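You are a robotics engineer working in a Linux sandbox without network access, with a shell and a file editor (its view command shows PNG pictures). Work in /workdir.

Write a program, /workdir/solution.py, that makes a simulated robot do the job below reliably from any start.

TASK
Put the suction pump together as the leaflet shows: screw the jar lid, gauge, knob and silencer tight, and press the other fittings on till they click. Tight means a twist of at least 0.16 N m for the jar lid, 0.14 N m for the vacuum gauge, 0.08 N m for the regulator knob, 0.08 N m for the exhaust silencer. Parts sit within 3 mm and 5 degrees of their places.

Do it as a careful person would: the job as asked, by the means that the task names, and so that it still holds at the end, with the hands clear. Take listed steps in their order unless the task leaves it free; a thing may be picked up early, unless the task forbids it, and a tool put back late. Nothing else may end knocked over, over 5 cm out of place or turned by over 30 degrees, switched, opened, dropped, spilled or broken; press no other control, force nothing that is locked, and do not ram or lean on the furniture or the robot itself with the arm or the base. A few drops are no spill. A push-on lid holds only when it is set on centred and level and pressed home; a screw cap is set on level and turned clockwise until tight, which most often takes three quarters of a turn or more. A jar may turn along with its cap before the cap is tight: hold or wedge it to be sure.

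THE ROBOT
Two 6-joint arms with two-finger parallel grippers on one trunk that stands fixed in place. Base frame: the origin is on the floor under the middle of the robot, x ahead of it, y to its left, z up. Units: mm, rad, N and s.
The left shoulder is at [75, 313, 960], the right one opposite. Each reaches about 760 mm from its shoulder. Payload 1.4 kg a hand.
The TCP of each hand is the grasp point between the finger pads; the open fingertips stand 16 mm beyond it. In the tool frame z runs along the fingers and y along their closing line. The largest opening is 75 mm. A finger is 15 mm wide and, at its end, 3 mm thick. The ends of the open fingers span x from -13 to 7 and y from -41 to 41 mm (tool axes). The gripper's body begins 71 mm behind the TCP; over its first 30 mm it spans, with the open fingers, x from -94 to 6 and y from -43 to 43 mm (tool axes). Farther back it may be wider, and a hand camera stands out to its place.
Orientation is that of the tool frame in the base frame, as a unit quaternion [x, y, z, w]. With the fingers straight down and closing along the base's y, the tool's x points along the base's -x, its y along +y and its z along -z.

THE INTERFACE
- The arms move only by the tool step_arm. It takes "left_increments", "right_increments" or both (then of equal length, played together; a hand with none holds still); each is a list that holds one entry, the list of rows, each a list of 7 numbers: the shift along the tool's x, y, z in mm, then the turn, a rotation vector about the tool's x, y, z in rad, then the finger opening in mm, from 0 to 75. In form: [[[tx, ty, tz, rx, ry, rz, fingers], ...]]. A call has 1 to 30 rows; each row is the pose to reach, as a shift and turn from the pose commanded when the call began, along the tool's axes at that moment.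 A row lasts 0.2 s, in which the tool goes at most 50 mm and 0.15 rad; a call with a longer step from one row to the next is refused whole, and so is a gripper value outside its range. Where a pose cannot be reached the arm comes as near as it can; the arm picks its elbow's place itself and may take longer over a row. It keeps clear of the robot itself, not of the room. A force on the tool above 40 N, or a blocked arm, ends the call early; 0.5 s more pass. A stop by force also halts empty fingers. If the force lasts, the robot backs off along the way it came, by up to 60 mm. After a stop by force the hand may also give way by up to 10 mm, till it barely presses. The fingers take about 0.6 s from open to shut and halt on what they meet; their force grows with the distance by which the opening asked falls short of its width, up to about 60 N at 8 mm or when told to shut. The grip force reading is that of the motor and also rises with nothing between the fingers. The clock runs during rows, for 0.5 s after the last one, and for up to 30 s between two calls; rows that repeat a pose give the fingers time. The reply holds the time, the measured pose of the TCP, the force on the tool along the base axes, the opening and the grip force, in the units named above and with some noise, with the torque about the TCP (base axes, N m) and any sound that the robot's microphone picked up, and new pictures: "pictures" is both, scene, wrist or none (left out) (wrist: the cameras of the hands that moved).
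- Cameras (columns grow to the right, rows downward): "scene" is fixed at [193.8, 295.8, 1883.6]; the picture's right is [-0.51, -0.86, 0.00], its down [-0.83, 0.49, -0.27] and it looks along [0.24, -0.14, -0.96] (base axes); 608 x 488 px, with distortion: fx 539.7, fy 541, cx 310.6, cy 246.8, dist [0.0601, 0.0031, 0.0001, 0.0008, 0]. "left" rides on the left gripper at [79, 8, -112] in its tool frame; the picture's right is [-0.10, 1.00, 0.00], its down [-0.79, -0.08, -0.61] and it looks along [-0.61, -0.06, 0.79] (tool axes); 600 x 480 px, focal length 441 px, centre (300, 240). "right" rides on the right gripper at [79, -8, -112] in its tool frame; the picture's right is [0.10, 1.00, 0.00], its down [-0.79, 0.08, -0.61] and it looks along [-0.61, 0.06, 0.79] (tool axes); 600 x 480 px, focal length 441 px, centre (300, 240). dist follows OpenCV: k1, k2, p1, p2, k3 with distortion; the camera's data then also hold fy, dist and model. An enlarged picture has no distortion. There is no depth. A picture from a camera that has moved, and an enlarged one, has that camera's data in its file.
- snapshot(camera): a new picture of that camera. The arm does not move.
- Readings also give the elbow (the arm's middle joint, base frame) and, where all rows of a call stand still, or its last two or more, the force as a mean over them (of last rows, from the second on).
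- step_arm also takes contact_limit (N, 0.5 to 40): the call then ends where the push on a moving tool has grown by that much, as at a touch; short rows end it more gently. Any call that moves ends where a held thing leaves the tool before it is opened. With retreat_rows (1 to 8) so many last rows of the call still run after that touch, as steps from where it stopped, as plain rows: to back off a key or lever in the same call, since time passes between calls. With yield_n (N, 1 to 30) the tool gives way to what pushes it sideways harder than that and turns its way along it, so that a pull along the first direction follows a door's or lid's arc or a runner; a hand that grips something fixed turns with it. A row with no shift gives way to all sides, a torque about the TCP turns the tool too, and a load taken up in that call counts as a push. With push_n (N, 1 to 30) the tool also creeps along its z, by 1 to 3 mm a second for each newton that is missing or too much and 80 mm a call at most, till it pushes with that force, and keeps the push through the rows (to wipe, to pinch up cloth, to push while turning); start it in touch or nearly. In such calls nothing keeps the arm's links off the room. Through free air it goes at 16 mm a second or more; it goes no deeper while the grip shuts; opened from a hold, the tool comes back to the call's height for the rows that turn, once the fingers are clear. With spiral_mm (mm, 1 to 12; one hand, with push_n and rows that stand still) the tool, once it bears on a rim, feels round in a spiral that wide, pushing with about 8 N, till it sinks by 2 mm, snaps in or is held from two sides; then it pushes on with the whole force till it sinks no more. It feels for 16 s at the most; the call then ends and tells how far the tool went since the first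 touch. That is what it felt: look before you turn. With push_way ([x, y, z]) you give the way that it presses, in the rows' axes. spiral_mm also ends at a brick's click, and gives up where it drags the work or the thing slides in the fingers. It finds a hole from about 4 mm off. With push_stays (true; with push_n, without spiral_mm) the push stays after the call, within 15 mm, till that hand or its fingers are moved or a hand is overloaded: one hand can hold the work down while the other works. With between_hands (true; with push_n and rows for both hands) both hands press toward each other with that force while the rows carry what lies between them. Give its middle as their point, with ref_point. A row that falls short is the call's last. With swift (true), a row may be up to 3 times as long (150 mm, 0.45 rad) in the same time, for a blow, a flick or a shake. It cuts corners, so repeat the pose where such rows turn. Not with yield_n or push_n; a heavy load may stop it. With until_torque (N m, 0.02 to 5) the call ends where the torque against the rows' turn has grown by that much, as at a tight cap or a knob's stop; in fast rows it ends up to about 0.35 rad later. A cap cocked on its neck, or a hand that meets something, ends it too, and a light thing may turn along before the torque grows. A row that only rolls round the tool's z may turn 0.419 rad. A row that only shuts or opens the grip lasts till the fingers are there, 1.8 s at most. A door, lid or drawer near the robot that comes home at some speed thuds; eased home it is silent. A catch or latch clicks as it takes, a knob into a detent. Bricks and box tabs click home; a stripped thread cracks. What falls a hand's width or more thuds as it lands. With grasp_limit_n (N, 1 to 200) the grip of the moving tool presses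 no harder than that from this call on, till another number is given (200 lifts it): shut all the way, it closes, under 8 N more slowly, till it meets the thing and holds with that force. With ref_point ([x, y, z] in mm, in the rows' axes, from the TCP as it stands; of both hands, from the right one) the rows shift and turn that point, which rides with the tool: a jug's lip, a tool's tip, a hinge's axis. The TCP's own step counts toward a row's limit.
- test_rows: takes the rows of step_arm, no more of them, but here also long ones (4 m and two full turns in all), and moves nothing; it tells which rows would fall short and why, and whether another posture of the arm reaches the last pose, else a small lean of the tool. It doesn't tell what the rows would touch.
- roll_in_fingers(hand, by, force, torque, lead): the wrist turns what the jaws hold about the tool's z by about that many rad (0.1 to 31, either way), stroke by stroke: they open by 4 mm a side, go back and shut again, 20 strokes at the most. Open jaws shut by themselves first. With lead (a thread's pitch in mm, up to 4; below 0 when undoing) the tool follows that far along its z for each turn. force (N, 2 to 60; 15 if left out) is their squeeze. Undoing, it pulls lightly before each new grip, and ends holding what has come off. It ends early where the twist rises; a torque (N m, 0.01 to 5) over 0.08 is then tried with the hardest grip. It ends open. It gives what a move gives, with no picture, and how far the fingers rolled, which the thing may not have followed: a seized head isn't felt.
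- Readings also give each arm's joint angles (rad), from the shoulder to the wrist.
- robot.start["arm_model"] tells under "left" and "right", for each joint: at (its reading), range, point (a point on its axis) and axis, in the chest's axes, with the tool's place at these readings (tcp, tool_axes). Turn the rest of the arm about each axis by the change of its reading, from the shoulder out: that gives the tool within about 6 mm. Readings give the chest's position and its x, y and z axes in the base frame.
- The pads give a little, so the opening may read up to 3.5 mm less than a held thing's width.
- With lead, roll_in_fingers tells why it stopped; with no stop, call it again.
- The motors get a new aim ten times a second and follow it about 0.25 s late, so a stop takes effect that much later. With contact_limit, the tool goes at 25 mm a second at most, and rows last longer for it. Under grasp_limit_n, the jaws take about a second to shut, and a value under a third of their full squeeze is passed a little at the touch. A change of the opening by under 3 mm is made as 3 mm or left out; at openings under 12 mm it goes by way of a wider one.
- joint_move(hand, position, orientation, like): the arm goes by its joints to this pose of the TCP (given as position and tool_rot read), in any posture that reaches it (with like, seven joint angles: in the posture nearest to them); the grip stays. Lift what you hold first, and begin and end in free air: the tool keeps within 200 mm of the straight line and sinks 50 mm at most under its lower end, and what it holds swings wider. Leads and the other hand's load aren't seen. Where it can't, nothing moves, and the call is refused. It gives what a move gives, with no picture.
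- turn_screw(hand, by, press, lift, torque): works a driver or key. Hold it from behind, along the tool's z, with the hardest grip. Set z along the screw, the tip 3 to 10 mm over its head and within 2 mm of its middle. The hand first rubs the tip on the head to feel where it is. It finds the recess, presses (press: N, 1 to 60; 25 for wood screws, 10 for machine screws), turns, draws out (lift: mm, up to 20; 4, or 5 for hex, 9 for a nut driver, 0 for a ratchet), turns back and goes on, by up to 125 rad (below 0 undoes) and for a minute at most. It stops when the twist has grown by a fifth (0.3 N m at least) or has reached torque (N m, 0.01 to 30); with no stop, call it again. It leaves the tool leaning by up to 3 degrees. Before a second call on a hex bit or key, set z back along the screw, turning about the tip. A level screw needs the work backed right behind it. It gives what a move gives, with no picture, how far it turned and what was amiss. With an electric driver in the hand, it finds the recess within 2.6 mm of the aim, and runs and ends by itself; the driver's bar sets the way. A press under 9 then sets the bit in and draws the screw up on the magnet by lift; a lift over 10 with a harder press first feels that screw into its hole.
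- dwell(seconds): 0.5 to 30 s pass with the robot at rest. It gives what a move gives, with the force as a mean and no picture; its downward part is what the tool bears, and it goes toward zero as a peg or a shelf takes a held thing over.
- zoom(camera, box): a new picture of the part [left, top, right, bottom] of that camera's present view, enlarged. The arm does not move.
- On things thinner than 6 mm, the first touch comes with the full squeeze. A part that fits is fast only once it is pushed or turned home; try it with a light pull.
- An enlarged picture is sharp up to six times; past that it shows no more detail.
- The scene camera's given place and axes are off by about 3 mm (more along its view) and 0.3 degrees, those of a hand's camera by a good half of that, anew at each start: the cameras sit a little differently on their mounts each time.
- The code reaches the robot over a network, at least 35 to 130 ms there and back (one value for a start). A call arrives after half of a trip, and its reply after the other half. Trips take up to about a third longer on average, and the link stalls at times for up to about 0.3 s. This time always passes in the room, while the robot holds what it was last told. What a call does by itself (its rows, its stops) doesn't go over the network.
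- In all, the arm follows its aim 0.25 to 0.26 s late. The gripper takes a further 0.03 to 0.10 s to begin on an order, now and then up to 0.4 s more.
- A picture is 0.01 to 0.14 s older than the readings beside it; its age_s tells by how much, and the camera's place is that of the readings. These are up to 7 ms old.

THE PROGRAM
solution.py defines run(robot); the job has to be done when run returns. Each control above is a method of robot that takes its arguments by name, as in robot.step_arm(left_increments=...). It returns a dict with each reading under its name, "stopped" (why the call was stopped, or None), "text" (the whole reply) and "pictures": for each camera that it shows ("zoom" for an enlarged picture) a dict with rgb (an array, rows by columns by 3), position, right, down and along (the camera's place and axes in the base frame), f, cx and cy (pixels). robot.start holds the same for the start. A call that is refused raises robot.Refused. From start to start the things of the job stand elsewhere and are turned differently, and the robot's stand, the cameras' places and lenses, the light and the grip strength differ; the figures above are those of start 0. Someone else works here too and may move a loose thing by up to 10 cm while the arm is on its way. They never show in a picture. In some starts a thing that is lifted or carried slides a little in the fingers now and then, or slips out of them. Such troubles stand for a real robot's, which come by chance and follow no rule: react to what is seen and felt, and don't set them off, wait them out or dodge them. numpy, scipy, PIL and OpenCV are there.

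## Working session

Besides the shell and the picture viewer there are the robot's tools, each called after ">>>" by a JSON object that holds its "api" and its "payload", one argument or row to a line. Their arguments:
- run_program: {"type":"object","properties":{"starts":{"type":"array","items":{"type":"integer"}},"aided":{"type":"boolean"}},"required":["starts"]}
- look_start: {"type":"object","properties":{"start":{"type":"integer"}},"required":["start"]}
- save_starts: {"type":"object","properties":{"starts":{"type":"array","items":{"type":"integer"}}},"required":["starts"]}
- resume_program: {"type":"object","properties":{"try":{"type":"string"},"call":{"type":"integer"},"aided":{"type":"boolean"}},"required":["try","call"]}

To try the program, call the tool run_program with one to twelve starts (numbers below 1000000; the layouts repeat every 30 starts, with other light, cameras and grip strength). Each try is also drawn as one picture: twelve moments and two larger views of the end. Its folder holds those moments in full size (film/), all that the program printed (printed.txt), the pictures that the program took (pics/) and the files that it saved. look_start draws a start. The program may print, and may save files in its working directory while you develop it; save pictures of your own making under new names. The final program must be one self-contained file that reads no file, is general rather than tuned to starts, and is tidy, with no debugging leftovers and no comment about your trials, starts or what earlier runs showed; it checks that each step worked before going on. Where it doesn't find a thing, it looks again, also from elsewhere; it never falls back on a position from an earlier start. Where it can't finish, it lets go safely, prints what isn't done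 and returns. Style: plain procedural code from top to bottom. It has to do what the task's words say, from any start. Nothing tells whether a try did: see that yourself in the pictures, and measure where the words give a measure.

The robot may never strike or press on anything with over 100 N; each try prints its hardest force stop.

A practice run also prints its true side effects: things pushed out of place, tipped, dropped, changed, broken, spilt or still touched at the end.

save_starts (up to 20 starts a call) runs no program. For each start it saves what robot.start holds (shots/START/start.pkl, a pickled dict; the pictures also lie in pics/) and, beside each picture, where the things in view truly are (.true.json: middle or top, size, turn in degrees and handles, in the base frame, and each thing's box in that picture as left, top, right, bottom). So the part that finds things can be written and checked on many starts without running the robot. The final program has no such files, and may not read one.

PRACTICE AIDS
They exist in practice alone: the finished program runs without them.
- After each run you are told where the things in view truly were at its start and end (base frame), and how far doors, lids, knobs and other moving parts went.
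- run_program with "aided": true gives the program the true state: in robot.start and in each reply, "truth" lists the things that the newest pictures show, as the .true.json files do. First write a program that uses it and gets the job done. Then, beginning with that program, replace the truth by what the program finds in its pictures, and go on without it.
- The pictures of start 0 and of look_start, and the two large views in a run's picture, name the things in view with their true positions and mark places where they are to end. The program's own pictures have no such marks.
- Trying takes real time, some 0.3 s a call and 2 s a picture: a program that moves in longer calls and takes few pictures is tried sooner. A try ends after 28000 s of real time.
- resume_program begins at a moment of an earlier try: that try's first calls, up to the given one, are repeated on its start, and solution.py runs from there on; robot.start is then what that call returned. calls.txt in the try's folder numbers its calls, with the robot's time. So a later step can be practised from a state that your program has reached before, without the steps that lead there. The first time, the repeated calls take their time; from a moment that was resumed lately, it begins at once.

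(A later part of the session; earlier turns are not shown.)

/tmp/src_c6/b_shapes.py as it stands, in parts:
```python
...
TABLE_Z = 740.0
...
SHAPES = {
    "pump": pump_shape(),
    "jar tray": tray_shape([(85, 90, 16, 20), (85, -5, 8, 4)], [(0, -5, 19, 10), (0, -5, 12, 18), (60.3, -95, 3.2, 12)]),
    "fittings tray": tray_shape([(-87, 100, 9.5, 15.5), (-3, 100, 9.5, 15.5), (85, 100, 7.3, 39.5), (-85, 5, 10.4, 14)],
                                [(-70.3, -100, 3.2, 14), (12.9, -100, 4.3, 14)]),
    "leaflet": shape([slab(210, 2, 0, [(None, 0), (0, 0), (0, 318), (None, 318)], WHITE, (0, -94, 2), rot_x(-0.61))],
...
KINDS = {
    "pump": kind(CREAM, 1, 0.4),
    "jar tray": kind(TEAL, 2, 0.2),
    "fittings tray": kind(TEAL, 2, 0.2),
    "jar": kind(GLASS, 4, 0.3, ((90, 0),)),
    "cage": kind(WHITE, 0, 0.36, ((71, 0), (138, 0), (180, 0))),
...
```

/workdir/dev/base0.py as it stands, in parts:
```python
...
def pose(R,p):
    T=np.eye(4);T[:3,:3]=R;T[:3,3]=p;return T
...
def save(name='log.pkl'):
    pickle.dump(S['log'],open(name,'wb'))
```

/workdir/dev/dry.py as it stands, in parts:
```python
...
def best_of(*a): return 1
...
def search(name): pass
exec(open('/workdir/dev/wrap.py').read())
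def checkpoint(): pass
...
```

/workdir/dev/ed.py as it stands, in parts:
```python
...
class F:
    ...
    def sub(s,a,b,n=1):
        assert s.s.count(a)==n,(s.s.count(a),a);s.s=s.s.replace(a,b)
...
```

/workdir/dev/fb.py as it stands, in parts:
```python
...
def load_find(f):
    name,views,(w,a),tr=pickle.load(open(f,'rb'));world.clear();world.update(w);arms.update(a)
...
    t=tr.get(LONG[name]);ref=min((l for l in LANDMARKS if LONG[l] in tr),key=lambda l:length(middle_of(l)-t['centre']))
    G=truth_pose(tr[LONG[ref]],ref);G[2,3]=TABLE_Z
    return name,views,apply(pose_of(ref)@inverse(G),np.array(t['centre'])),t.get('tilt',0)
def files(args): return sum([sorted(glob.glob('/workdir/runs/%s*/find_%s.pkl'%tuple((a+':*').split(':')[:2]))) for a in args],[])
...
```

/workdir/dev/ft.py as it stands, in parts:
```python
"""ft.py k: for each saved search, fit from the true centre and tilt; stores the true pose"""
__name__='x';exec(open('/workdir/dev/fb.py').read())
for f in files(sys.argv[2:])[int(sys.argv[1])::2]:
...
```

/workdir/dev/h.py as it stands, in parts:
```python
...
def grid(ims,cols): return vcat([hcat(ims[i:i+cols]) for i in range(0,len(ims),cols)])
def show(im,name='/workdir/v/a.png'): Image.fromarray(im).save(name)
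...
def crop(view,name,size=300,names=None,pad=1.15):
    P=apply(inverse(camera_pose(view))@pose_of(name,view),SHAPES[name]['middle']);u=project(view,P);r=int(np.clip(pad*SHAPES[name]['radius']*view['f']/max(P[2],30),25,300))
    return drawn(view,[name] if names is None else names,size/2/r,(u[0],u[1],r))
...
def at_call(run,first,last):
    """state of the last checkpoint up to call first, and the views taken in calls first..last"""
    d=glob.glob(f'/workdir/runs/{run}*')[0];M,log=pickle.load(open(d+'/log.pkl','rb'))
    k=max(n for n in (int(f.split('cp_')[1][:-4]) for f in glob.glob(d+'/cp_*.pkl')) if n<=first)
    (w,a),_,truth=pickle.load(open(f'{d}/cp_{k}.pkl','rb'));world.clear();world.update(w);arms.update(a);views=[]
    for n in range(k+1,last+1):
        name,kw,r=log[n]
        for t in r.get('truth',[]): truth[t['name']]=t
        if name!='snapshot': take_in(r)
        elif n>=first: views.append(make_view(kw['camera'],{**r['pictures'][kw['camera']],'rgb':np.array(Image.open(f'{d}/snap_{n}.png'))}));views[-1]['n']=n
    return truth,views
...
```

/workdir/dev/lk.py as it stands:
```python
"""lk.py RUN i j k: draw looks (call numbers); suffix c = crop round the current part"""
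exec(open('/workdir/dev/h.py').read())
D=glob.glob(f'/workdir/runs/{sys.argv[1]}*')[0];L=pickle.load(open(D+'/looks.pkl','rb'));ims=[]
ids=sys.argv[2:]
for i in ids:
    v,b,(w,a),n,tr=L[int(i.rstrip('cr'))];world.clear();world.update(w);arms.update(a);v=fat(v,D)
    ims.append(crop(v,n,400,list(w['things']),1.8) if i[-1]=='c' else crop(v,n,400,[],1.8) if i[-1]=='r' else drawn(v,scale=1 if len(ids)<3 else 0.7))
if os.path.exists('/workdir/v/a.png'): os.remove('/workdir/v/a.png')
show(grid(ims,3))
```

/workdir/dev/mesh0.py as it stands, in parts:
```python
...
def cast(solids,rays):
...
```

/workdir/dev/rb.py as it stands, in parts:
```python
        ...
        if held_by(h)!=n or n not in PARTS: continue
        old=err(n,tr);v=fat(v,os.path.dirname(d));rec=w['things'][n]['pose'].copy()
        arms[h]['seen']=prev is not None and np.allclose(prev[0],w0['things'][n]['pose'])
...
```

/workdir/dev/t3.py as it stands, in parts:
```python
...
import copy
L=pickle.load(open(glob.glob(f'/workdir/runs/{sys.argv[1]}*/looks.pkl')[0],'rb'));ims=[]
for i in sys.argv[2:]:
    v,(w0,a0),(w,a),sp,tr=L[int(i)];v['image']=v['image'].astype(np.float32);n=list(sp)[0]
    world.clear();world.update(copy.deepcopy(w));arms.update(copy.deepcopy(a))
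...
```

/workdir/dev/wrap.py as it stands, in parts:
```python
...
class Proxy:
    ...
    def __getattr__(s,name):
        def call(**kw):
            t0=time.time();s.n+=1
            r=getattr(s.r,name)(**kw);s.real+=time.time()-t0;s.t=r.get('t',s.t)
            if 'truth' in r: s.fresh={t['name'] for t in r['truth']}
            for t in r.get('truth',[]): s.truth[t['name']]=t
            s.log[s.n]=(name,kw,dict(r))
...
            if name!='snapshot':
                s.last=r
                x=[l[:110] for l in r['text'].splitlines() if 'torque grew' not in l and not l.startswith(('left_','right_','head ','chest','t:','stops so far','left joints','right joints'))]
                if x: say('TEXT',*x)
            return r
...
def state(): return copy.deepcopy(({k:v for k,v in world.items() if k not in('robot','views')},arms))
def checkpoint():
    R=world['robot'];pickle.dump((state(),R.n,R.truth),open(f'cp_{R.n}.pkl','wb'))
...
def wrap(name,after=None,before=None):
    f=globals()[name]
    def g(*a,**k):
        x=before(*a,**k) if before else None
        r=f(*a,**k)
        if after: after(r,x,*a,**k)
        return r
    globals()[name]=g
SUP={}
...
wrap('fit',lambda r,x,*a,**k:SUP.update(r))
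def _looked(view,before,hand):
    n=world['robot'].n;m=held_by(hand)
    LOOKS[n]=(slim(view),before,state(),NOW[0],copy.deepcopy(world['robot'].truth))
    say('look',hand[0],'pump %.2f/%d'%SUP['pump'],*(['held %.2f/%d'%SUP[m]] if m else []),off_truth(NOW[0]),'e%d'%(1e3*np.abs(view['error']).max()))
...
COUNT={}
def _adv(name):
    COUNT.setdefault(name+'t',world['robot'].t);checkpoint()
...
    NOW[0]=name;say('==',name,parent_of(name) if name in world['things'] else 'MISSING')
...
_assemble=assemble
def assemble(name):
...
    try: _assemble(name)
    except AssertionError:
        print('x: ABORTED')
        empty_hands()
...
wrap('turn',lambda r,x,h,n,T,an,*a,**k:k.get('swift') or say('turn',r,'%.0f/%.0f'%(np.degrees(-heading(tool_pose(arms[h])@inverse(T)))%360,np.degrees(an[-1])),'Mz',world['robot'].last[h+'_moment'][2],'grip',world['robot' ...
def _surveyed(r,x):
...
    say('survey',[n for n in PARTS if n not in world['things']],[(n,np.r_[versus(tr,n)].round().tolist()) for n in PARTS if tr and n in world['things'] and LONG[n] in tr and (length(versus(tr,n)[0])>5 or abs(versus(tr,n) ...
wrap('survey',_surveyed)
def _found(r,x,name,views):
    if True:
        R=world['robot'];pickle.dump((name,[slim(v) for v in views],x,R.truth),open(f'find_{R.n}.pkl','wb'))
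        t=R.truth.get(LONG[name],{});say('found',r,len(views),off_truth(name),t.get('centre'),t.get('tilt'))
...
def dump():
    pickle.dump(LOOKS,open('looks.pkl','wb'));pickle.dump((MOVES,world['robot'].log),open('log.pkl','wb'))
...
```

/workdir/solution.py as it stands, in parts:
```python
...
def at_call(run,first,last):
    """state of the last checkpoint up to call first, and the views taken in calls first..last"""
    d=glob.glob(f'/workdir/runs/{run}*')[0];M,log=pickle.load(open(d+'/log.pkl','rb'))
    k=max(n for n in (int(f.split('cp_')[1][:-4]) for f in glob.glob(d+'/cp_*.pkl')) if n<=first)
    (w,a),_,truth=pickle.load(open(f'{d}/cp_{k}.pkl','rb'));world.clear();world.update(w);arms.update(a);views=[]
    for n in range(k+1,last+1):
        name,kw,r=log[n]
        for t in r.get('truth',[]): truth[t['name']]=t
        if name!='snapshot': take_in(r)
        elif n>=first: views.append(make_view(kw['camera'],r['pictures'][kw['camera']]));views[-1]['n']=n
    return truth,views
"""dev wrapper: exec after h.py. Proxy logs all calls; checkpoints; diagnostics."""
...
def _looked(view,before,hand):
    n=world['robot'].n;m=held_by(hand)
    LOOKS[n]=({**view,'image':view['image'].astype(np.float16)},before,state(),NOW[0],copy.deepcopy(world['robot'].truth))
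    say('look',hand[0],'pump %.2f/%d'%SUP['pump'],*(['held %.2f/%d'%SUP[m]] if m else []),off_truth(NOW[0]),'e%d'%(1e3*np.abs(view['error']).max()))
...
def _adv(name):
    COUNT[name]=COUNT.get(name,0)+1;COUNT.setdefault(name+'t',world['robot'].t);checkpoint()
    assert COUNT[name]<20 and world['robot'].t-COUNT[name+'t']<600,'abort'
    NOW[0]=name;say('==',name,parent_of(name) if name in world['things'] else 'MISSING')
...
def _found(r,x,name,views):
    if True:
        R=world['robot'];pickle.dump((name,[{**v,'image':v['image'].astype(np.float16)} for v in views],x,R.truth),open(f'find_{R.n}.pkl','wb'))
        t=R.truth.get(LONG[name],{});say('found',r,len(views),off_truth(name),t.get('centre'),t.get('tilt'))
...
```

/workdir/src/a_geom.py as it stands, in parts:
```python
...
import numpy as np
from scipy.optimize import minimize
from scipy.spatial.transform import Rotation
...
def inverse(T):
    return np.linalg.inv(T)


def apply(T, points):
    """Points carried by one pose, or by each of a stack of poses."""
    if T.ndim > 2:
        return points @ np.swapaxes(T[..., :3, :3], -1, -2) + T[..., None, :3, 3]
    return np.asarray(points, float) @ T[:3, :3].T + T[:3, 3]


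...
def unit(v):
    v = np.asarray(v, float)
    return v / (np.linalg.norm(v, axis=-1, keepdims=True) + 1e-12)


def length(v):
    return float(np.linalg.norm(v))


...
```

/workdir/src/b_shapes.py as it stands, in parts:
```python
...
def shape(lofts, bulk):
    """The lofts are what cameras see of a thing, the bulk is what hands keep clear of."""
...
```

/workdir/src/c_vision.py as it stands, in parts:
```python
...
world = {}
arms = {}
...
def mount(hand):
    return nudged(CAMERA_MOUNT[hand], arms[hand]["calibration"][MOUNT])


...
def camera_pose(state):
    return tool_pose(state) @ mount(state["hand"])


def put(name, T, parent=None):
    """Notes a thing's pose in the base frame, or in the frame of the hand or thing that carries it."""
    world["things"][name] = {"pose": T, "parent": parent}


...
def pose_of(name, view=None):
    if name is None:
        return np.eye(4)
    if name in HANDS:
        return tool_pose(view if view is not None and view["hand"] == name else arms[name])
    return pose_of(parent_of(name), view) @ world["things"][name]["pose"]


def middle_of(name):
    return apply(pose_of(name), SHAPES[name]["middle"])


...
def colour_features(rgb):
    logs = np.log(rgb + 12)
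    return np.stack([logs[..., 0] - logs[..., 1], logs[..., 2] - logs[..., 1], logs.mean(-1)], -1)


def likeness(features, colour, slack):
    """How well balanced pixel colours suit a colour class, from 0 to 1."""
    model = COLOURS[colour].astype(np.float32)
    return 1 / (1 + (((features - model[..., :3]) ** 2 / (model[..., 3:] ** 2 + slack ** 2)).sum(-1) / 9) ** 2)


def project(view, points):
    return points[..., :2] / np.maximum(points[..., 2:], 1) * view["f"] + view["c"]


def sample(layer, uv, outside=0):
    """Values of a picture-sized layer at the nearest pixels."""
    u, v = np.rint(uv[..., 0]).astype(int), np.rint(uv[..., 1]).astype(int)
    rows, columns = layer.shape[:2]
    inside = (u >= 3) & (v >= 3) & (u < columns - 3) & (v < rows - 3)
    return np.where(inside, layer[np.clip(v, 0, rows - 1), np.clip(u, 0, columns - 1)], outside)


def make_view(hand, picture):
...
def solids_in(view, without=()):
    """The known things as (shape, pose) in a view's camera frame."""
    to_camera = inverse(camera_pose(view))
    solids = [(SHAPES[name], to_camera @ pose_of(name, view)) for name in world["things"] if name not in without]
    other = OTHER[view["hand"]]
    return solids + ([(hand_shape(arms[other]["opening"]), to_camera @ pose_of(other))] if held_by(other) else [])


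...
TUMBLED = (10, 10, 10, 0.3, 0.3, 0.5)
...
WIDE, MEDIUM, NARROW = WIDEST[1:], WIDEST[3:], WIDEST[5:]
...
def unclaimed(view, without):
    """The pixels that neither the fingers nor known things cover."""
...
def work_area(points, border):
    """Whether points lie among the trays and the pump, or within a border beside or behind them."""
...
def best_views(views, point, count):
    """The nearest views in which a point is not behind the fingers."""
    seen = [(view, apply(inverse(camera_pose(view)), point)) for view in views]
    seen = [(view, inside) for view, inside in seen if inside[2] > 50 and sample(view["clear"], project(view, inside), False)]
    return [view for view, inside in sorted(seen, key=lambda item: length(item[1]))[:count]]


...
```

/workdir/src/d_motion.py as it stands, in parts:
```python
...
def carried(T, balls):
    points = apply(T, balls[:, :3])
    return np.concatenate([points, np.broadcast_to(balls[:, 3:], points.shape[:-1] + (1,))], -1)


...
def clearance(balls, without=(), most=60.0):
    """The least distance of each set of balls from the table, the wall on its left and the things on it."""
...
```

```bash
cd /workdir && python - <<'E'
exec(open('dev/ed.py').read())
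with F('/workdir/dev/wrap.py') as f:
    f.sub("""            s.log[s.n]=(name,kw,dict(r))
""","""            s.log[s.n]=(name,kw,dict(r))
            if name=='snapshot':
                p=r['pictures'][kw['camera']];Image.fromarray(p['rgb']).save(f'snap_{s.n}.png',compress_level=1)
                s.log[s.n][2]['pictures']={kw['camera']:{k:v for k,v in p.items() if k!='rgb'}}
""")
    f.sub("LOOKS[n]=({**view,'image':view['image'].astype(np.float16)},","LOOKS[n]=(slim(view),")
    f.sub("[{**v,'image':v['image'].astype(np.float16)} for v in views]","[slim(v) for v in views]")
    f.sub("SUP={}\n","SUP={}\nwrap('snap',lambda v,x,h:v.update(n=world['robot'].n,opening=arms[h]['opening']))\n")
    f.sub("""def _surveyed(r,x):
    tr=world['robot'].truth
""","""def _surveyed(r,x):
    tr=world['robot'].truth;pickle.dump(([slim(v) for v in r],state(),tr),open('survey.pkl','wb'))
""")
    f.sub("""    COUNT[name]=COUNT.get(name,0)+1;COUNT.setdefault(name+'t',world['robot'].t);checkpoint()
    assert COUNT[name]<20 and world['robot'].t-COUNT[name+'t']<600,'abort'""","""    COUNT.setdefault(name+'t',world['robot'].t);checkpoint()
    assert world['robot'].t-COUNT[name+'t']<900,'abort'""")
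    f.sub("""def assemble(name):
    try:""","""def assemble(name):
    COUNT.pop(name+'t',None)
    try:""")
with F('/workdir/dev/h.py') as f:
    f.sub("""views.append(make_view(kw['camera'],r['pictures'][kw['camera']]));views[-1]['n']=n
    return truth,views""","""views.append(make_view(kw['camera'],{**r['pictures'][kw['camera']],'rgb':np.array(Image.open(f'{d}/snap_{n}.png'))}));views[-1]['n']=n
    return truth,views
def slim(v): return {**{k:x for k,x in v.items() if k not in('image','clear','fingers')},'mean':v['image'].mean((0,1),dtype=float)}
def fat(v,d):
    if 'image' in v: return {**v,'image':v['image'].astype(np.float32)}
    a=arms[v['hand']];o=a['opening'];a['opening']=v['opening']
    w=make_view(v['hand'],dict(rgb=np.array(Image.open(f"{d}/snap_{v['n']}.png")),f=v['f'],cx=0,cy=0));a['opening']=o
    w=make_view2(v,w);w['image']*=(v['mean']/w['image'].mean((0,1),dtype=float)).astype(np.float32);return w
def make_view2(v,w):
    w={**w,**v};hidden=np.zeros(w['image'].shape[:2],np.uint8)
    for quad in project(w,apply(inverse(mount(w['hand'])),w['fingers']['quads'])): cv2.fillPoly(hidden,[np.rint(quad).astype(np.int32)],1)
    w['clear']=cv2.dilate(hidden,np.ones((9,9),np.uint8))==0;return w""")
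with F('/workdir/dev/fb.py') as f:
    f.sub("    for v in views: v['image']=v['image'].astype(np.float32)\n","    views=[fat(v,os.path.dirname(f)) for v in views]\n")
with F('/workdir/dev/lk.py') as f:
    f.sub("L=pickle.load(open(glob.glob(f'/workdir/runs/{sys.argv[1]}*/looks.pkl')[0],'rb'));","D=glob.glob(f'/workdir/runs/{sys.argv[1]}*')[0];L=pickle.load(open(D+'/looks.pkl','rb'));")
    f.sub("v['image']=v['image'].astype(np.float32)","v=fat(v,D)")
with F('/workdir/dev/rb.py') as f:
    f.sub("v['image']=v['image'].astype(np.float32)","v=fat(v,os.path.dirname(d))")
E
sed -i "s/^def checkpoint(): pass/def checkpoint(): pass\ndef slim(v): return v/" dev/dry.py
cat > dev/fs.py <<'E'
"""fs.py RUN:n..: draws the views of saved searches round the true place"""
__name__='x';exec(open('/workdir/dev/fb.py').read())
ims=[]
for f in files(sys.argv[1:]):
    name,views,c,tl=load_find(f);put(name,pose(None,c-SHAPES[name]['middle']))
    ims+=[crop(v,name,200,[],2.0) for v in views[:4]]
show(grid(ims,8))
E
python dev/fs.py 038_start32:238 038_start32:744 038_start32:532 038_start32:826 038_start32:752 038_start32:96 038_start39:1117 038_start39:1319 038_start39:292 038_start39:892 039_start40:560 039_start49:624
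```

```text
(no output)
```

View /workdir/v/a.png

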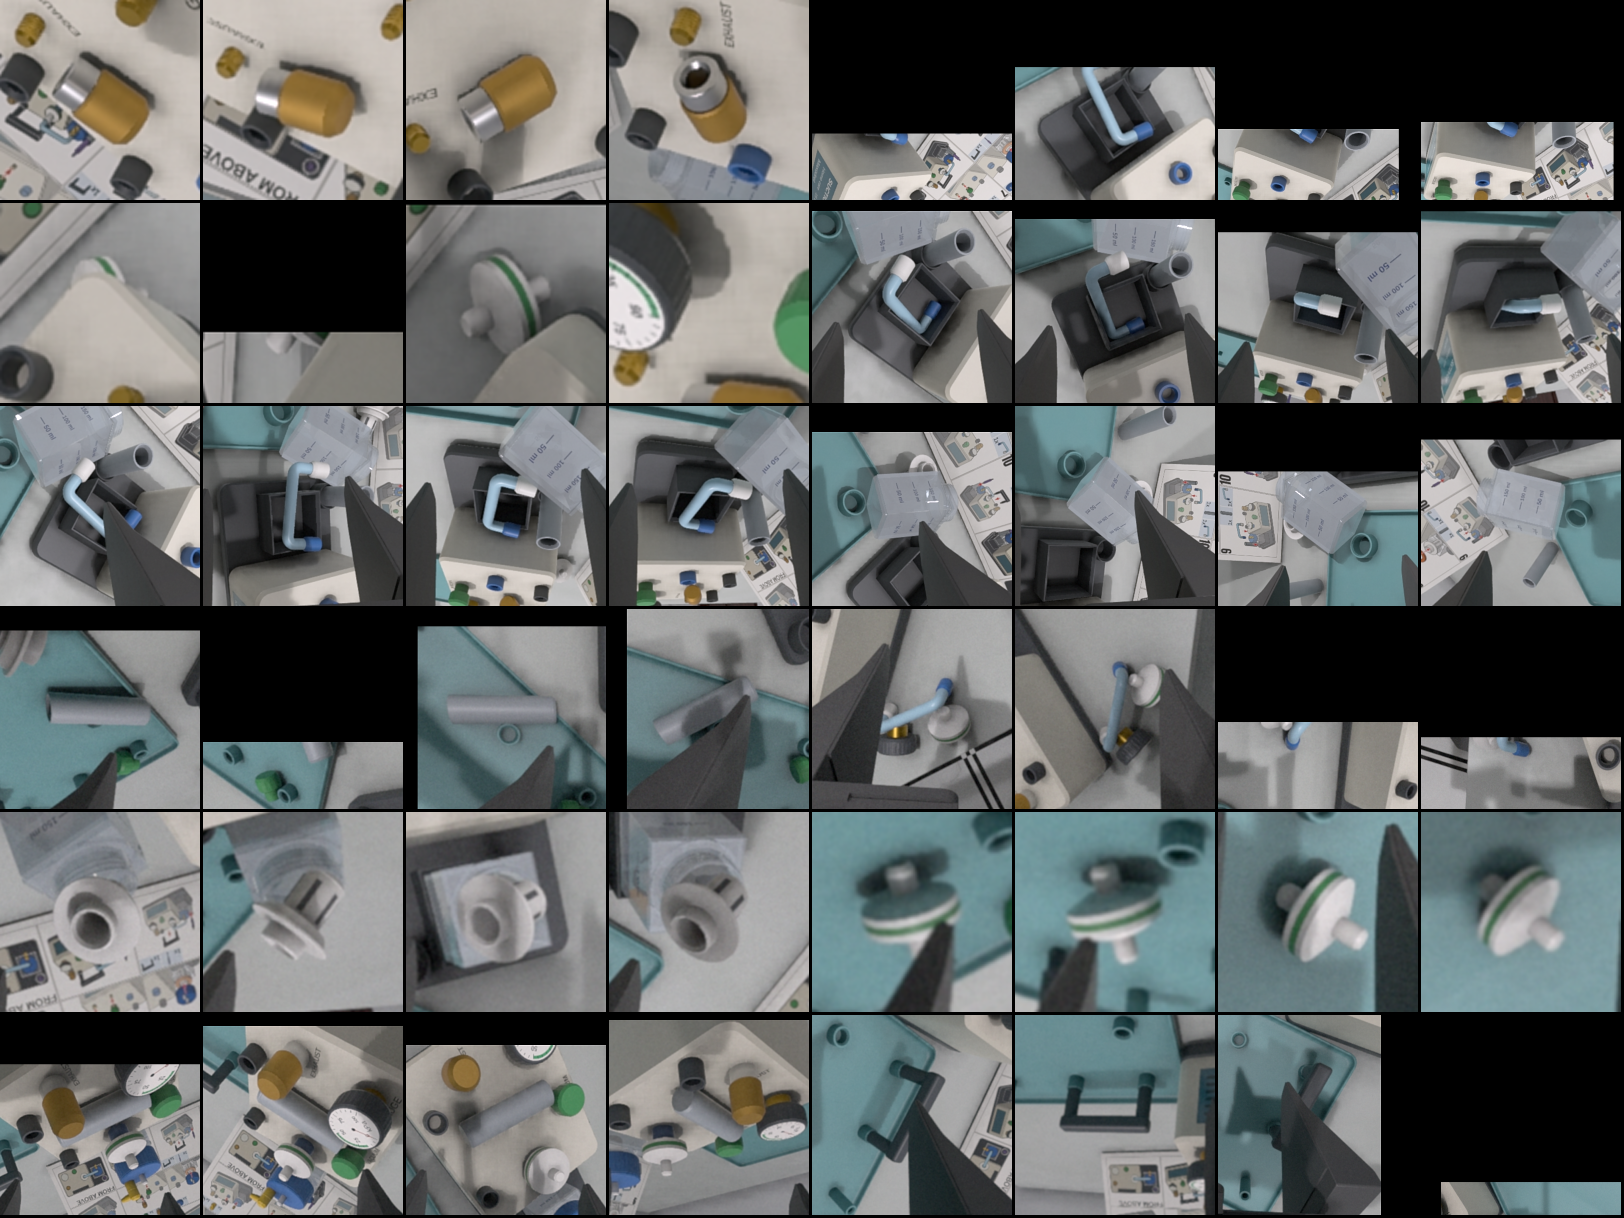

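```bash
cd /workdir && cp -r src /workdir/data/src_039b && cat > src/c2_fallen.py <<'E'

# ---------------------------------------------------------------- searching for what has fallen


def strangeness(view, name):
    """Where a view shows each colour of a lost part instead of what is known to be there, and how far off that is."""
    features = colour_features(cv2.GaussianBlur(view["image"], (0, 0), 1.2))
    rows, columns = features.shape[:2]
    uv = np.stack(np.meshgrid(np.arange(1.5, columns, 4), np.arange(1.5, rows, 4)), -1).reshape(-1, 2)
    depth, known, _ = cast(solids_in(view), np.c_[(uv - view["c"]) / view["f"], np.ones(len(uv))])
    depth, known = (np.kron(layer.reshape(-1, (columns + 3) // 4), np.ones((4, 4), np.float32))[:rows, :columns]
                    for layer in (depth, known))
    usual = np.max([likeness(features, colour, 0.008) * cv2.dilate((known == colour).astype(np.uint8), np.ones((5, 5)))
                    for colour in np.unique(known).astype(int)], 0)
    printed = (known == WHITE) & (unclaimed(view, set(world["things"]) - {"leaflet"}) == 0)
    layers = {}
    for colour in set(SHAPES[name]["colour"]):
        own = likeness(features, colour, 0.008)
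        layers[colour] = (own / (own + usual + 0.2) - 0.42) * (view["clear"] & ~printed)
    return layers, depth.astype(np.float32)


def showing(view, layer, depth, points):
    """The values of a layer for points in the camera frame; 0 for those behind known things."""
    uv = project(view, points)
    return sample(layer, uv) * (points[..., 2] < sample(depth, uv) + 3)


def strange_spots(name, views, strange):
    """The points in the room at which the views agree best on a lost part's colours."""
    cells = np.stack(np.meshgrid(np.arange(130, 900, 6), np.arange(-620, 760, 6), TABLE_Z + np.arange(4, 220, 6)), -1)
    inside = work_area(cells[:, :, 0], 130)
    points, total, count = cells[inside].reshape(-1, 3), 0, 0
    for view in views:
        layers, depth = strange[id(view)]
        layer = np.max([layers[colour] for colour in KINDS[name]["colours"]], 0)
        vote = showing(view, layer, depth, apply(inverse(camera_pose(view)), points))
        total, count = total + vote, count + (vote != 0)
    votes = np.zeros(cells.shape[:3])
    votes[inside] = ((total - 0.3) / (count + 1)).reshape(-1, cells.shape[2])
    votes = gaussian_filter(np.maximum(votes + 0.1, 0) ** 2, 0.5 + SHAPES[name]["radius"] / 80)
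    best = np.argsort(-votes, axis=None)[:6000]
    points, spots = cells.reshape(-1, 3)[best], []
    gaps = clearance(np.c_[points, np.zeros(len(points))][:, None], most=200)
    points = points[(gaps > 0) & (gaps < 2 * SHAPES[name]["radius"])]
    while len(points) and len(spots) < 5:
        spots.append(points[0])
        points = points[np.linalg.norm(points - points[0], axis=1) > SHAPES[name]["radius"] + 10]
    return spots


def skin_of(name, count):
    """Points spread evenly over a part's skin, with their normals and colours."""
    solid = SHAPES[name]
    a, b, c, d = np.swapaxes(solid["quads"], 0, 1)
    areas = np.cumsum(np.linalg.norm(np.cross(c - a, d - b), axis=1))
    faces = np.searchsorted(areas, (np.arange(count) + 0.5) / count * areas[-1])
    u, v = world["random"].uniform(size=(2, count, 1))
    points = (1 - v) * ((1 - u) * a[faces] + u * b[faces]) + v * ((1 - u) * d[faces] + u * c[faces])
    return points, solid["normals"][faces], solid["colour"][faces]


def resemblance(skin, poses, views, strange):
    """For each pose of a part, how well its colours show; less if it would sink into things or float over them."""
    points, normals, colours = skin
    total = 0
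    for view in views:
        (layers, depth), T = strange[id(view)], inverse(camera_pose(view)) @ poses
        inside = apply(T, points)
        facing = np.maximum(-(unit(inside) * (normals @ np.swapaxes(T[:, :3, :3], 1, 2))).sum(-1), 0)
        for colour, layer in layers.items():
            total += (showing(view, layer, depth, inside[:, colours == colour]) * facing[:, colours == colour]).sum(1)
    gaps = clearance(carried(poses, np.c_[points, np.zeros(len(points))][::3]), most=20)
    return 4 * total / len(points) / (len(views) + 1) - 0.01 * np.maximum(np.abs(gaps - 3) - 5, 0)


def tumbled_guesses(name, views):
    """Likely poses of a part that may lie anyhow, best first: the best of many random ones, bred on at each likely spot."""
    random, solid, skin = world["random"], SHAPES[name], skin_of(name, 120)
    strange, found = {id(view): strangeness(view, name) for view in views}, []
    centred = (skin[0] - solid["middle"], *skin[1:])
    for spot in strange_spots(name, views, strange):
        near = best_views(views, spot, 4)
        R = Rotation.from_quat(random.normal(size=(2400, 4))).as_matrix()
        poses = pose(R, spot - (R @ random.choice(centred[0], len(R))[..., None])[..., 0] * random.uniform(0.5, 1, (len(R), 1)))
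        poses = poses[np.argsort(-resemblance(centred, poses, near, strange))[:16]]
        for scale in np.geomspace(1, 0.15, 10):
            steps = scale * random.normal(size=(16, 30, 6)) * random.uniform(size=(16, 30, 1)) * np.minimum(np.arange(30), 1)[:, None]
            R = Rotation.from_rotvec(0.5 * steps[..., 3:].reshape(-1, 3)).as_matrix().reshape(16, 30, 3, 3)
            trials = pose(R @ poses[:, None, :3, :3], poses[:, None, :3, 3] + steps[..., :3] * (4 + solid["radius"] / 5))
            scores = resemblance(centred, trials.reshape(-1, 4, 4), near, strange).reshape(16, 30)
            poses, scores = trials[np.arange(16), scores.argmax(1)], scores.max(1)
        found += zip(scores, poses @ pose(None, -solid["middle"]))
    kept = []
    for score, T in sorted(found, key=lambda item: -item[0]):
        if score > 0.3 * max(score for score, _ in found) and all(apart(name, T, other) > 0.25 * solid["radius"] for _, other in kept):
            kept.append((score, T))
    return kept


def apart(name, A, B):
    """About how far a part's skin moves from one pose to another, but for a turn about its axis if it is round."""
    solid = SHAPES[name]
    turned = length(A[:3, 2] - B[:3, 2]) + (length(A[:3, 0] - B[:3, 0]) if KINDS[name]["period"] > 6 else 0)
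    return length(apply(A, solid["middle"]) - apply(B, solid["middle"])) + 0.7 * solid["radius"] * turned * (name != "ball")
E
sed -i 's/^from scipy.optimize import minimize/from scipy.ndimage import gaussian_filter\nfrom scipy.optimize import minimize/' src/a_geom.py
cat > dev/fg.py <<'E'
"""fg.py [-j k] RUN..: the general search's proposals against the true pose"""
__name__='x';exec(open('/workdir/dev/fb.py').read())
A=sys.argv[1:];fs=files(A[2:])[int(A[1])::2] if A[0]=='-j' else files(A)
for f in fs:
    name,views,c,tl=load_find(f);world['things'].pop(name,None);seen=len(best_views(views,c,99));s,Tt=pickle.load(open(f.replace('find_','true_'),'rb'))
    t0=time.time();G=tumbled_guesses(name,views);t1=time.time();out=[]
    for sc,T in G[:6]:
        put(name,T);near=best_views(views,middle_of(name),4);sh=best_of(name,[T],near,TUMBLED,WIDE[1:]);out.append('%.2f:%.2f/%d(%.0f>%.0f)'%(sc,sh,len(near),apart(name,T,Tt),apart(name,pose_of(name),Tt)));del world['things'][name]
    print(f.split('/')[3][1:].replace('start','')+':'+f.split('_')[-1][:-4],name,'%d %.2f'%(seen,s),'%.0fs'%(t1-t0),*out,flush=True)
E
export OMP_NUM_THREADS=1 OPENBLAS_NUM_THREADS=1; (python dev/fg.py -j 0 035 036 037 038 039 > /tmp/a0 & python dev/fg.py -j 1 035 036 037 038 039 >/tmp/a1; wait); cat /tmp/a0 /tmp/a1
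```

```text
35_34:186 lid 4 0.60 3s 0.29:0.41/4(108>108) 0.29:0.41/4(109>111) 0.28:0.41/4(75>79) 0.28:0.41/4(97>96) 0.28:0.41/4(87>92) 0.28:0.42/4(103>106)
35_41:110 cage 3 0.67 3s 0.07:0.38/3(47>48) 0.07:0.31/3(22>25) 0.07:0.26/3(37>48) 0.07:0.26/4(45>30) 0.07:0.31/3(16>21) 0.07:0.22/4(33>28)
35_41:470 filter 4 0.56 3s 0.09:0.46/4(36>35) 0.09:0.56/4(2>0) 0.06:0.46/4(38>35) 0.06:0.56/4(18>0) 0.05:0.11/4(26>28) 0.05:0.39/4(33>3)
36_37:282 knob 4 0.67 3s 0.28:0.67/4(7>0) 0.28:0.24/4(23>21) 0.28:0.24/4(20>20) 0.28:0.25/4(23>20) 0.28:0.67/4(6>0) 0.28:0.27/4(21>20)
37_31:463 elbow 4 0.64 3s 0.33:0.64/4(13>1) 0.32:0.52/4(53>52) 0.32:0.43/4(47>45) 0.32:0.41/4(46>45) 0.32:0.50/4(49>52) 0.32:0.53/4(50>52)
38_32:1002 wand 4 0.67 2s 0.24:0.67/4(3>0) 0.16:0.67/4(19>0) 0.13:0.28/4(117>131) 0.11:0.16/4(103>110) 0.10:0.60/4(30>2) 0.09:0.18/4(114>117)
38_32:238 silencer 4 0.70 2s 0.22:0.70/4(2>0) 0.15:0.34/4(41>38) 0.13:0.21/4(34>30) 0.13:0.21/4(37>30)
38_32:470 gauge 2 0.50 3s 0.12:0.52/3(7>0) 0.12:0.49/2(5>1) 0.12:0.50/2(11>1) 0.11:0.50/2(12>0) 0.11:0.52/3(18>0) 0.11:0.50/2(9>1)
38_32:664 holster 4 0.44 3s 0.28:0.07/4(192>201) 0.28:0.06/4(188>198) 0.28:0.08/4(201>204) 0.28:0.08/4(190>199) 0.28:0.06/4(195>199) 0.28:0.08/4(183>182)
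38_32:744 pipe 1 0.81 2s 0.11:0.13/4(129>131) 0.11:0.82/1(12>3) 0.11:0.79/1(54>44) 0.11:0.65/2(76>15) 0.10:0.80/1(12>5) 0.10:0.23/3(123>98)
38_32:826 pipe 4 0.54 2s
38_32:961 wand 4 0.62 2s 0.19:0.61/4(1>0) 0.14:0.62/4(19>0) 0.14:0.62/4(18>0) 0.11:0.17/4(100>107) 0.07:0.44/4(43>10)
38_32:977 wand 4 0.67 2s 0.28:0.67/4(4>0) 0.22:0.67/4(29>1) 0.22:0.67/4(19>1) 0.19:0.47/4(141>148) 0.19:0.68/4(22>0) 0.18:0.48/4(144>148)
38_32:994 wand 4 0.50 2s 0.13:0.50/4(2>0) 0.08:0.49/4(19>1) 0.08:0.45/4(46>3) 0.08:0.50/4(19>1) 0.06:0.14/4(99>105) 0.05:0.13/4(106>100)
38_39:1245 holster 4 0.40 3s 0.23:0.39/4(4>1) 0.23:0.39/4(67>62) 0.20:0.39/4(15>1) 0.15:0.20/4(75>64) 0.13:0.15/4(75>62) 0.12:0.25/4(78>62)
38_39:1292 pipe 4 0.47 3s 0.13:0.46/4(9>0) 0.10:0.25/4(84>90) 0.10:0.27/4(84>84) 0.09:0.30/4(87>90) 0.09:0.30/4(95>91) 0.08:0.28/4(98>87)
38_39:1401 pipe 4 0.56 2s 0.26:0.56/4(3>0) 0.20:0.56/4(22>0) 0.16:0.56/4(29>0) 0.08:0.30/4(115>113)
38_39:1489 handle 3 0.53 3s 0.18:0.55/3(13>1) 0.17:0.46/3(27>11) 0.15:0.37/4(23>20) 0.11:0.25/4(67>54) 0.11:0.20/4(87>83) 0.09:0.19/3(297>301)
38_39:241 jar 4 0.52 3s 0.23:0.19/4(93>95) 0.22:0.20/4(97>95) 0.20:0.31/4(102>101) 0.20:0.51/4(8>0) 0.20:0.19/4(97>98) 0.20:0.19/4(96>98)
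38_39:426 lid 4 0.60 3s 0.27:0.39/4(93>96) 0.27:0.38/4(73>79) 0.26:0.39/4(71>76) 0.26:0.38/4(88>97) 0.26:0.38/4(93>101) 0.26:0.38/4(97>102)
38_39:530 silencer 4 0.60 3s 0.17:0.59/4(2>0) 0.17:0.60/4(6>0) 0.16:0.60/4(5>0) 0.14:0.60/4(13>0) 0.13:0.59/4(12>0) 0.12:0.28/3(36>38)
38_39:610 knob 4 0.55 3s 0.31:0.52/4(3>0) 0.31:0.22/4(18>21) 0.30:0.53/4(4>0) 0.30:0.52/4(17>1) 0.30:0.33/4(28>30) 0.30:0.24/4(28>28)
38_39:700 knob 4 0.40 2s 0.17:0.39/4(17>0) 0.16:0.16/4(21>27) 0.16:0.16/4(27>31) 0.16:0.15/4(21>32) 0.15:0.15/4(21>23) 0.15:0.16/4(26>24)
38_39:771 gauge 4 0.34 3s 0.18:0.33/4(5>0) 0.18:0.33/4(10>0) 0.17:0.33/4(10>0) 0.17:0.33/4(9>0) 0.16:0.33/4(6>0) 0.16:0.33/4(10>0)
38_39:841 elbow 4 0.68 2s 0.33:0.43/4(38>36) 0.33:0.43/4(38>37) 0.33:0.44/4(38>36) 0.33:0.68/4(9>0) 0.32:0.40/4(41>37) 0.32:0.68/4(3>0)
38_39:967 filter 0 0.00 3s 0.23:0.08/3(875>876) 0.22:0.11/3(870>863) 0.22:0.09/3(875>874) 0.22:0.09/3(876>874) 0.22:0.08/3(877>874) 0.21:0.07/3(875>875)
39_40:570 holster 0 0.00 2s 0.01:0.12/1(1234>1228) 0.00:0.10/1(1239>1232)
39_48:109 jar 4 0.44 3s 0.15:0.43/4(21>0) 0.14:0.28/4(32>12) 0.14:0.30/4(37>15) 0.13:0.13/4(92>98) 0.13:0.44/4(17>0) 0.12:0.12/4(100>98)
39_49:223 silencer 4 0.31 2s 0.17:0.31/4(10>0) 0.16:0.32/4(11>1) 0.16:0.31/4(12>1) 0.16:0.31/4(8>1) 0.16:0.30/4(5>0)
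39_49:624 handle 1 0.16 3s 0.14:0.41/1(71>76) 0.14:0.25/1(90>101) 0.14:0.33/1(94>85) 0.14:0.46/1(65>70) 0.13:0.37/1(95>97) 0.13:0.35/1(89>87)
35_34:648 handle 4 0.47 3s 0.24:0.58/4(5>1) 0.22:0.59/4(13>0) 0.21:0.58/4(20>1) 0.18:0.57/4(40>1) 0.17:0.17/4(108>100) 0.17:0.17/4(99>81)
35_41:376 gauge 4 0.47 3s 0.13:0.47/4(3>0) 0.11:0.47/4(7>0) 0.11:0.47/4(26>0) 0.11:0.47/4(10>0) 0.11:0.47/4(12>0) 0.10:0.47/4(17>0)
35_41:593 handle 4 0.43 3s 0.21:0.18/2(862>861) 0.21:0.19/2(861>862) 0.21:0.55/4(9>0) 0.21:0.19/2(858>858) 0.20:0.16/2(852>851) 0.20:0.24/2(847>839)
37_31:382 gauge 4 0.57 4s 0.22:0.56/4(10>0) 0.21:0.58/3(4>1) 0.19:0.58/3(13>1) 0.18:0.59/3(14>1) 0.18:0.56/4(20>0) 0.18:0.56/4(6>0)
37_36:98 jar 2 0.53 3s 0.16:0.16/2(92>105) 0.16:0.17/2(95>106) 0.15:0.18/2(94>106) 0.15:0.16/2(102>130) 0.15:0.15/2(94>104) 0.14:0.20/2(107>120)
38_32:1033 handle 0 0.00 2s 0.06:0.17/4(874>872) 0.06:0.15/2(890>888) 0.06:0.17/2(872>887) 0.06:0.17/4(970>963) 0.06:0.17/4(870>869) 0.06:0.12/4(934>927)
38_32:374 knob 4 0.70 2s 0.30:0.69/4(1>0) 0.29:0.27/4(20>22) 0.28:0.69/4(9>0) 0.28:0.24/4(25>27) 0.28:0.24/4(19>17) 0.28:0.27/4(26>26)
38_32:532 filter 3 0.69 2s 0.05:0.31/1(350>346) 0.05:0.32/1(335>336) 0.05:0.30/1(336>334) 0.04:0.37/1(355>355) 0.04:0.38/1(355>357) 0.04:0.29/1(342>344)
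38_32:714 pipe 1 0.55 2s 0.09:0.46/1(21>16) 0.09:0.48/1(19>17) 0.07:0.27/2(33>44) 0.07:0.29/1(83>52) 0.06:0.34/1(106>97) 0.04:0.18/2(120>95)
38_32:752 pipe 4 0.59 3s 0.22:0.59/4(15>0) 0.21:0.58/3(8>0) 0.14:0.59/4(42>0) 0.09:0.59/4(55>0) 0.08:0.42/4(138>100)
38_32:96 jar 4 0.41 3s 0.26:0.14/4(112>98) 0.26:0.14/4(99>96) 0.26:0.10/4(104>104) 0.26:0.17/4(104>94) 0.25:0.13/4(110>107) 0.25:0.16/4(98>103)
38_32:969 wand 4 0.64 2s 0.25:0.65/4(2>0) 0.16:0.22/4(108>122) 0.16:0.65/4(27>1) 0.15:0.63/4(24>1) 0.12:0.32/4(127>140) 0.10:0.65/4(41>1)
38_32:986 wand 4 0.67 2s 0.28:0.67/4(2>0) 0.16:0.46/4(151>148) 0.16:0.28/4(113>128) 0.15:0.44/4(129>147) 0.14:0.13/4(112>115) 0.12:0.27/4(111>126)
38_39:1117 holster 3 0.35 3s 0.26:0.35/3(5>1) 0.26:0.34/3(65>62) 0.23:0.33/3(69>63) 0.23:0.35/3(15>0) 0.21:0.35/3(77>62) 0.20:0.29/3(37>5)
38_39:1262 holster 4 0.39 3s 0.25:0.38/4(63>62) 0.24:0.38/4(8>0) 0.23:0.38/4(12>1) 0.22:0.38/4(70>62) 0.21:0.37/4(71>62)
38_39:1319 pipe 2 0.48 2s 0.10:0.48/2(37>0) 0.08:0.24/2(172>185) 0.07:0.24/2(180>188) 0.07:0.29/2(123>157) 0.06:0.23/2(173>191) 0.06:0.21/2(106>111)
38_39:1460 handle 4 0.43 3s 0.19:0.56/4(7>0) 0.18:0.57/4(19>0) 0.16:0.57/4(20>0) 0.15:0.57/4(41>0) 0.15:0.21/2(780>790) 0.15:0.57/4(12>0)
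38_39:1499 handle 4 0.52 4s 0.30:0.56/4(4>0) 0.26:0.56/4(23>0) 0.22:0.34/4(44>23) 0.20:0.20/4(73>69) 0.19:0.25/4(27>14) 0.19:0.27/4(55>48)
38_39:292 cage 4 0.58 4s 0.19:0.25/2(209>212) 0.17:0.20/2(236>243) 0.17:0.17/2(205>202) 0.17:0.21/2(235>237) 0.17:0.15/2(234>235) 0.16:0.57/4(15>0)
38_39:502 silencer 4 0.37 2s 0.17:0.37/4(3>0) 0.16:0.37/4(5>0) 0.14:0.37/4(8>0)
38_39:592 knob 4 0.36 3s 0.28:0.27/4(14>15) 0.28:0.19/4(19>25) 0.28:0.35/4(9>1) 0.27:0.33/4(6>3) 0.27:0.19/4(25>30) 0.27:0.29/4(23>17)
38_39:689 knob 3 0.54 3s 0.24:0.52/3(9>0) 0.24:0.51/3(14>1) 0.24:0.40/3(28>23) 0.24:0.38/3(29>24) 0.24:0.39/3(28>23) 0.23:0.39/3(28>23)
38_39:732 gauge 4 0.39 4s 0.21:0.39/4(9>0) 0.20:0.39/4(12>0) 0.20:0.39/4(4>0) 0.19:0.39/4(9>0) 0.19:0.39/4(18>0) 0.19:0.39/4(18>0)
38_39:788 gauge 4 0.54 3s 0.15:0.54/4(5>0) 0.14:0.53/4(9>0) 0.13:0.54/4(2>0) 0.13:0.54/4(11>0) 0.13:0.53/4(15>0) 0.08:0.07/1(243>240)
38_39:892 filter 4 0.31 3s 0.19:0.08/4(175>190) 0.18:0.10/4(170>188) 0.18:0.10/4(172>182) 0.17:0.11/4(168>183) 0.17:0.07/4(178>186) 0.17:0.07/4(175>184)
39_40:560 holster 4 0.47 3s 0.22:0.46/4(7>0) 0.21:0.43/4(64>62) 0.20:0.43/4(70>62) 0.20:0.46/4(14>1) 0.19:0.42/4(78>62) 0.18:0.47/4(20>0)
39_46:288 knob 1 0.65 3s 0.17:0.39/2(29>16) 0.17:0.36/3(31>26) 0.17:0.43/2(27>16) 0.17:0.28/2(29>13) 0.17:0.47/1(19>20) 0.17:0.38/1(23>31)
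39_48:90 jar 4 0.40 3s 0.20:0.40/4(12>0) 0.19:0.12/4(100>95) 0.18:0.17/4(28>22) 0.17:0.38/4(93>103) 0.17:0.19/4(22>13) 0.17:0.40/4(92>104)
39_49:547 handle 4 0.33 3s 0.15:0.52/4(19>1) 0.15:0.52/4(28>1) 0.14:0.52/4(24>1) 0.13:0.52/4(14>1) 0.12:0.14/4(47>49) 0.12:0.17/4(49>53)
```

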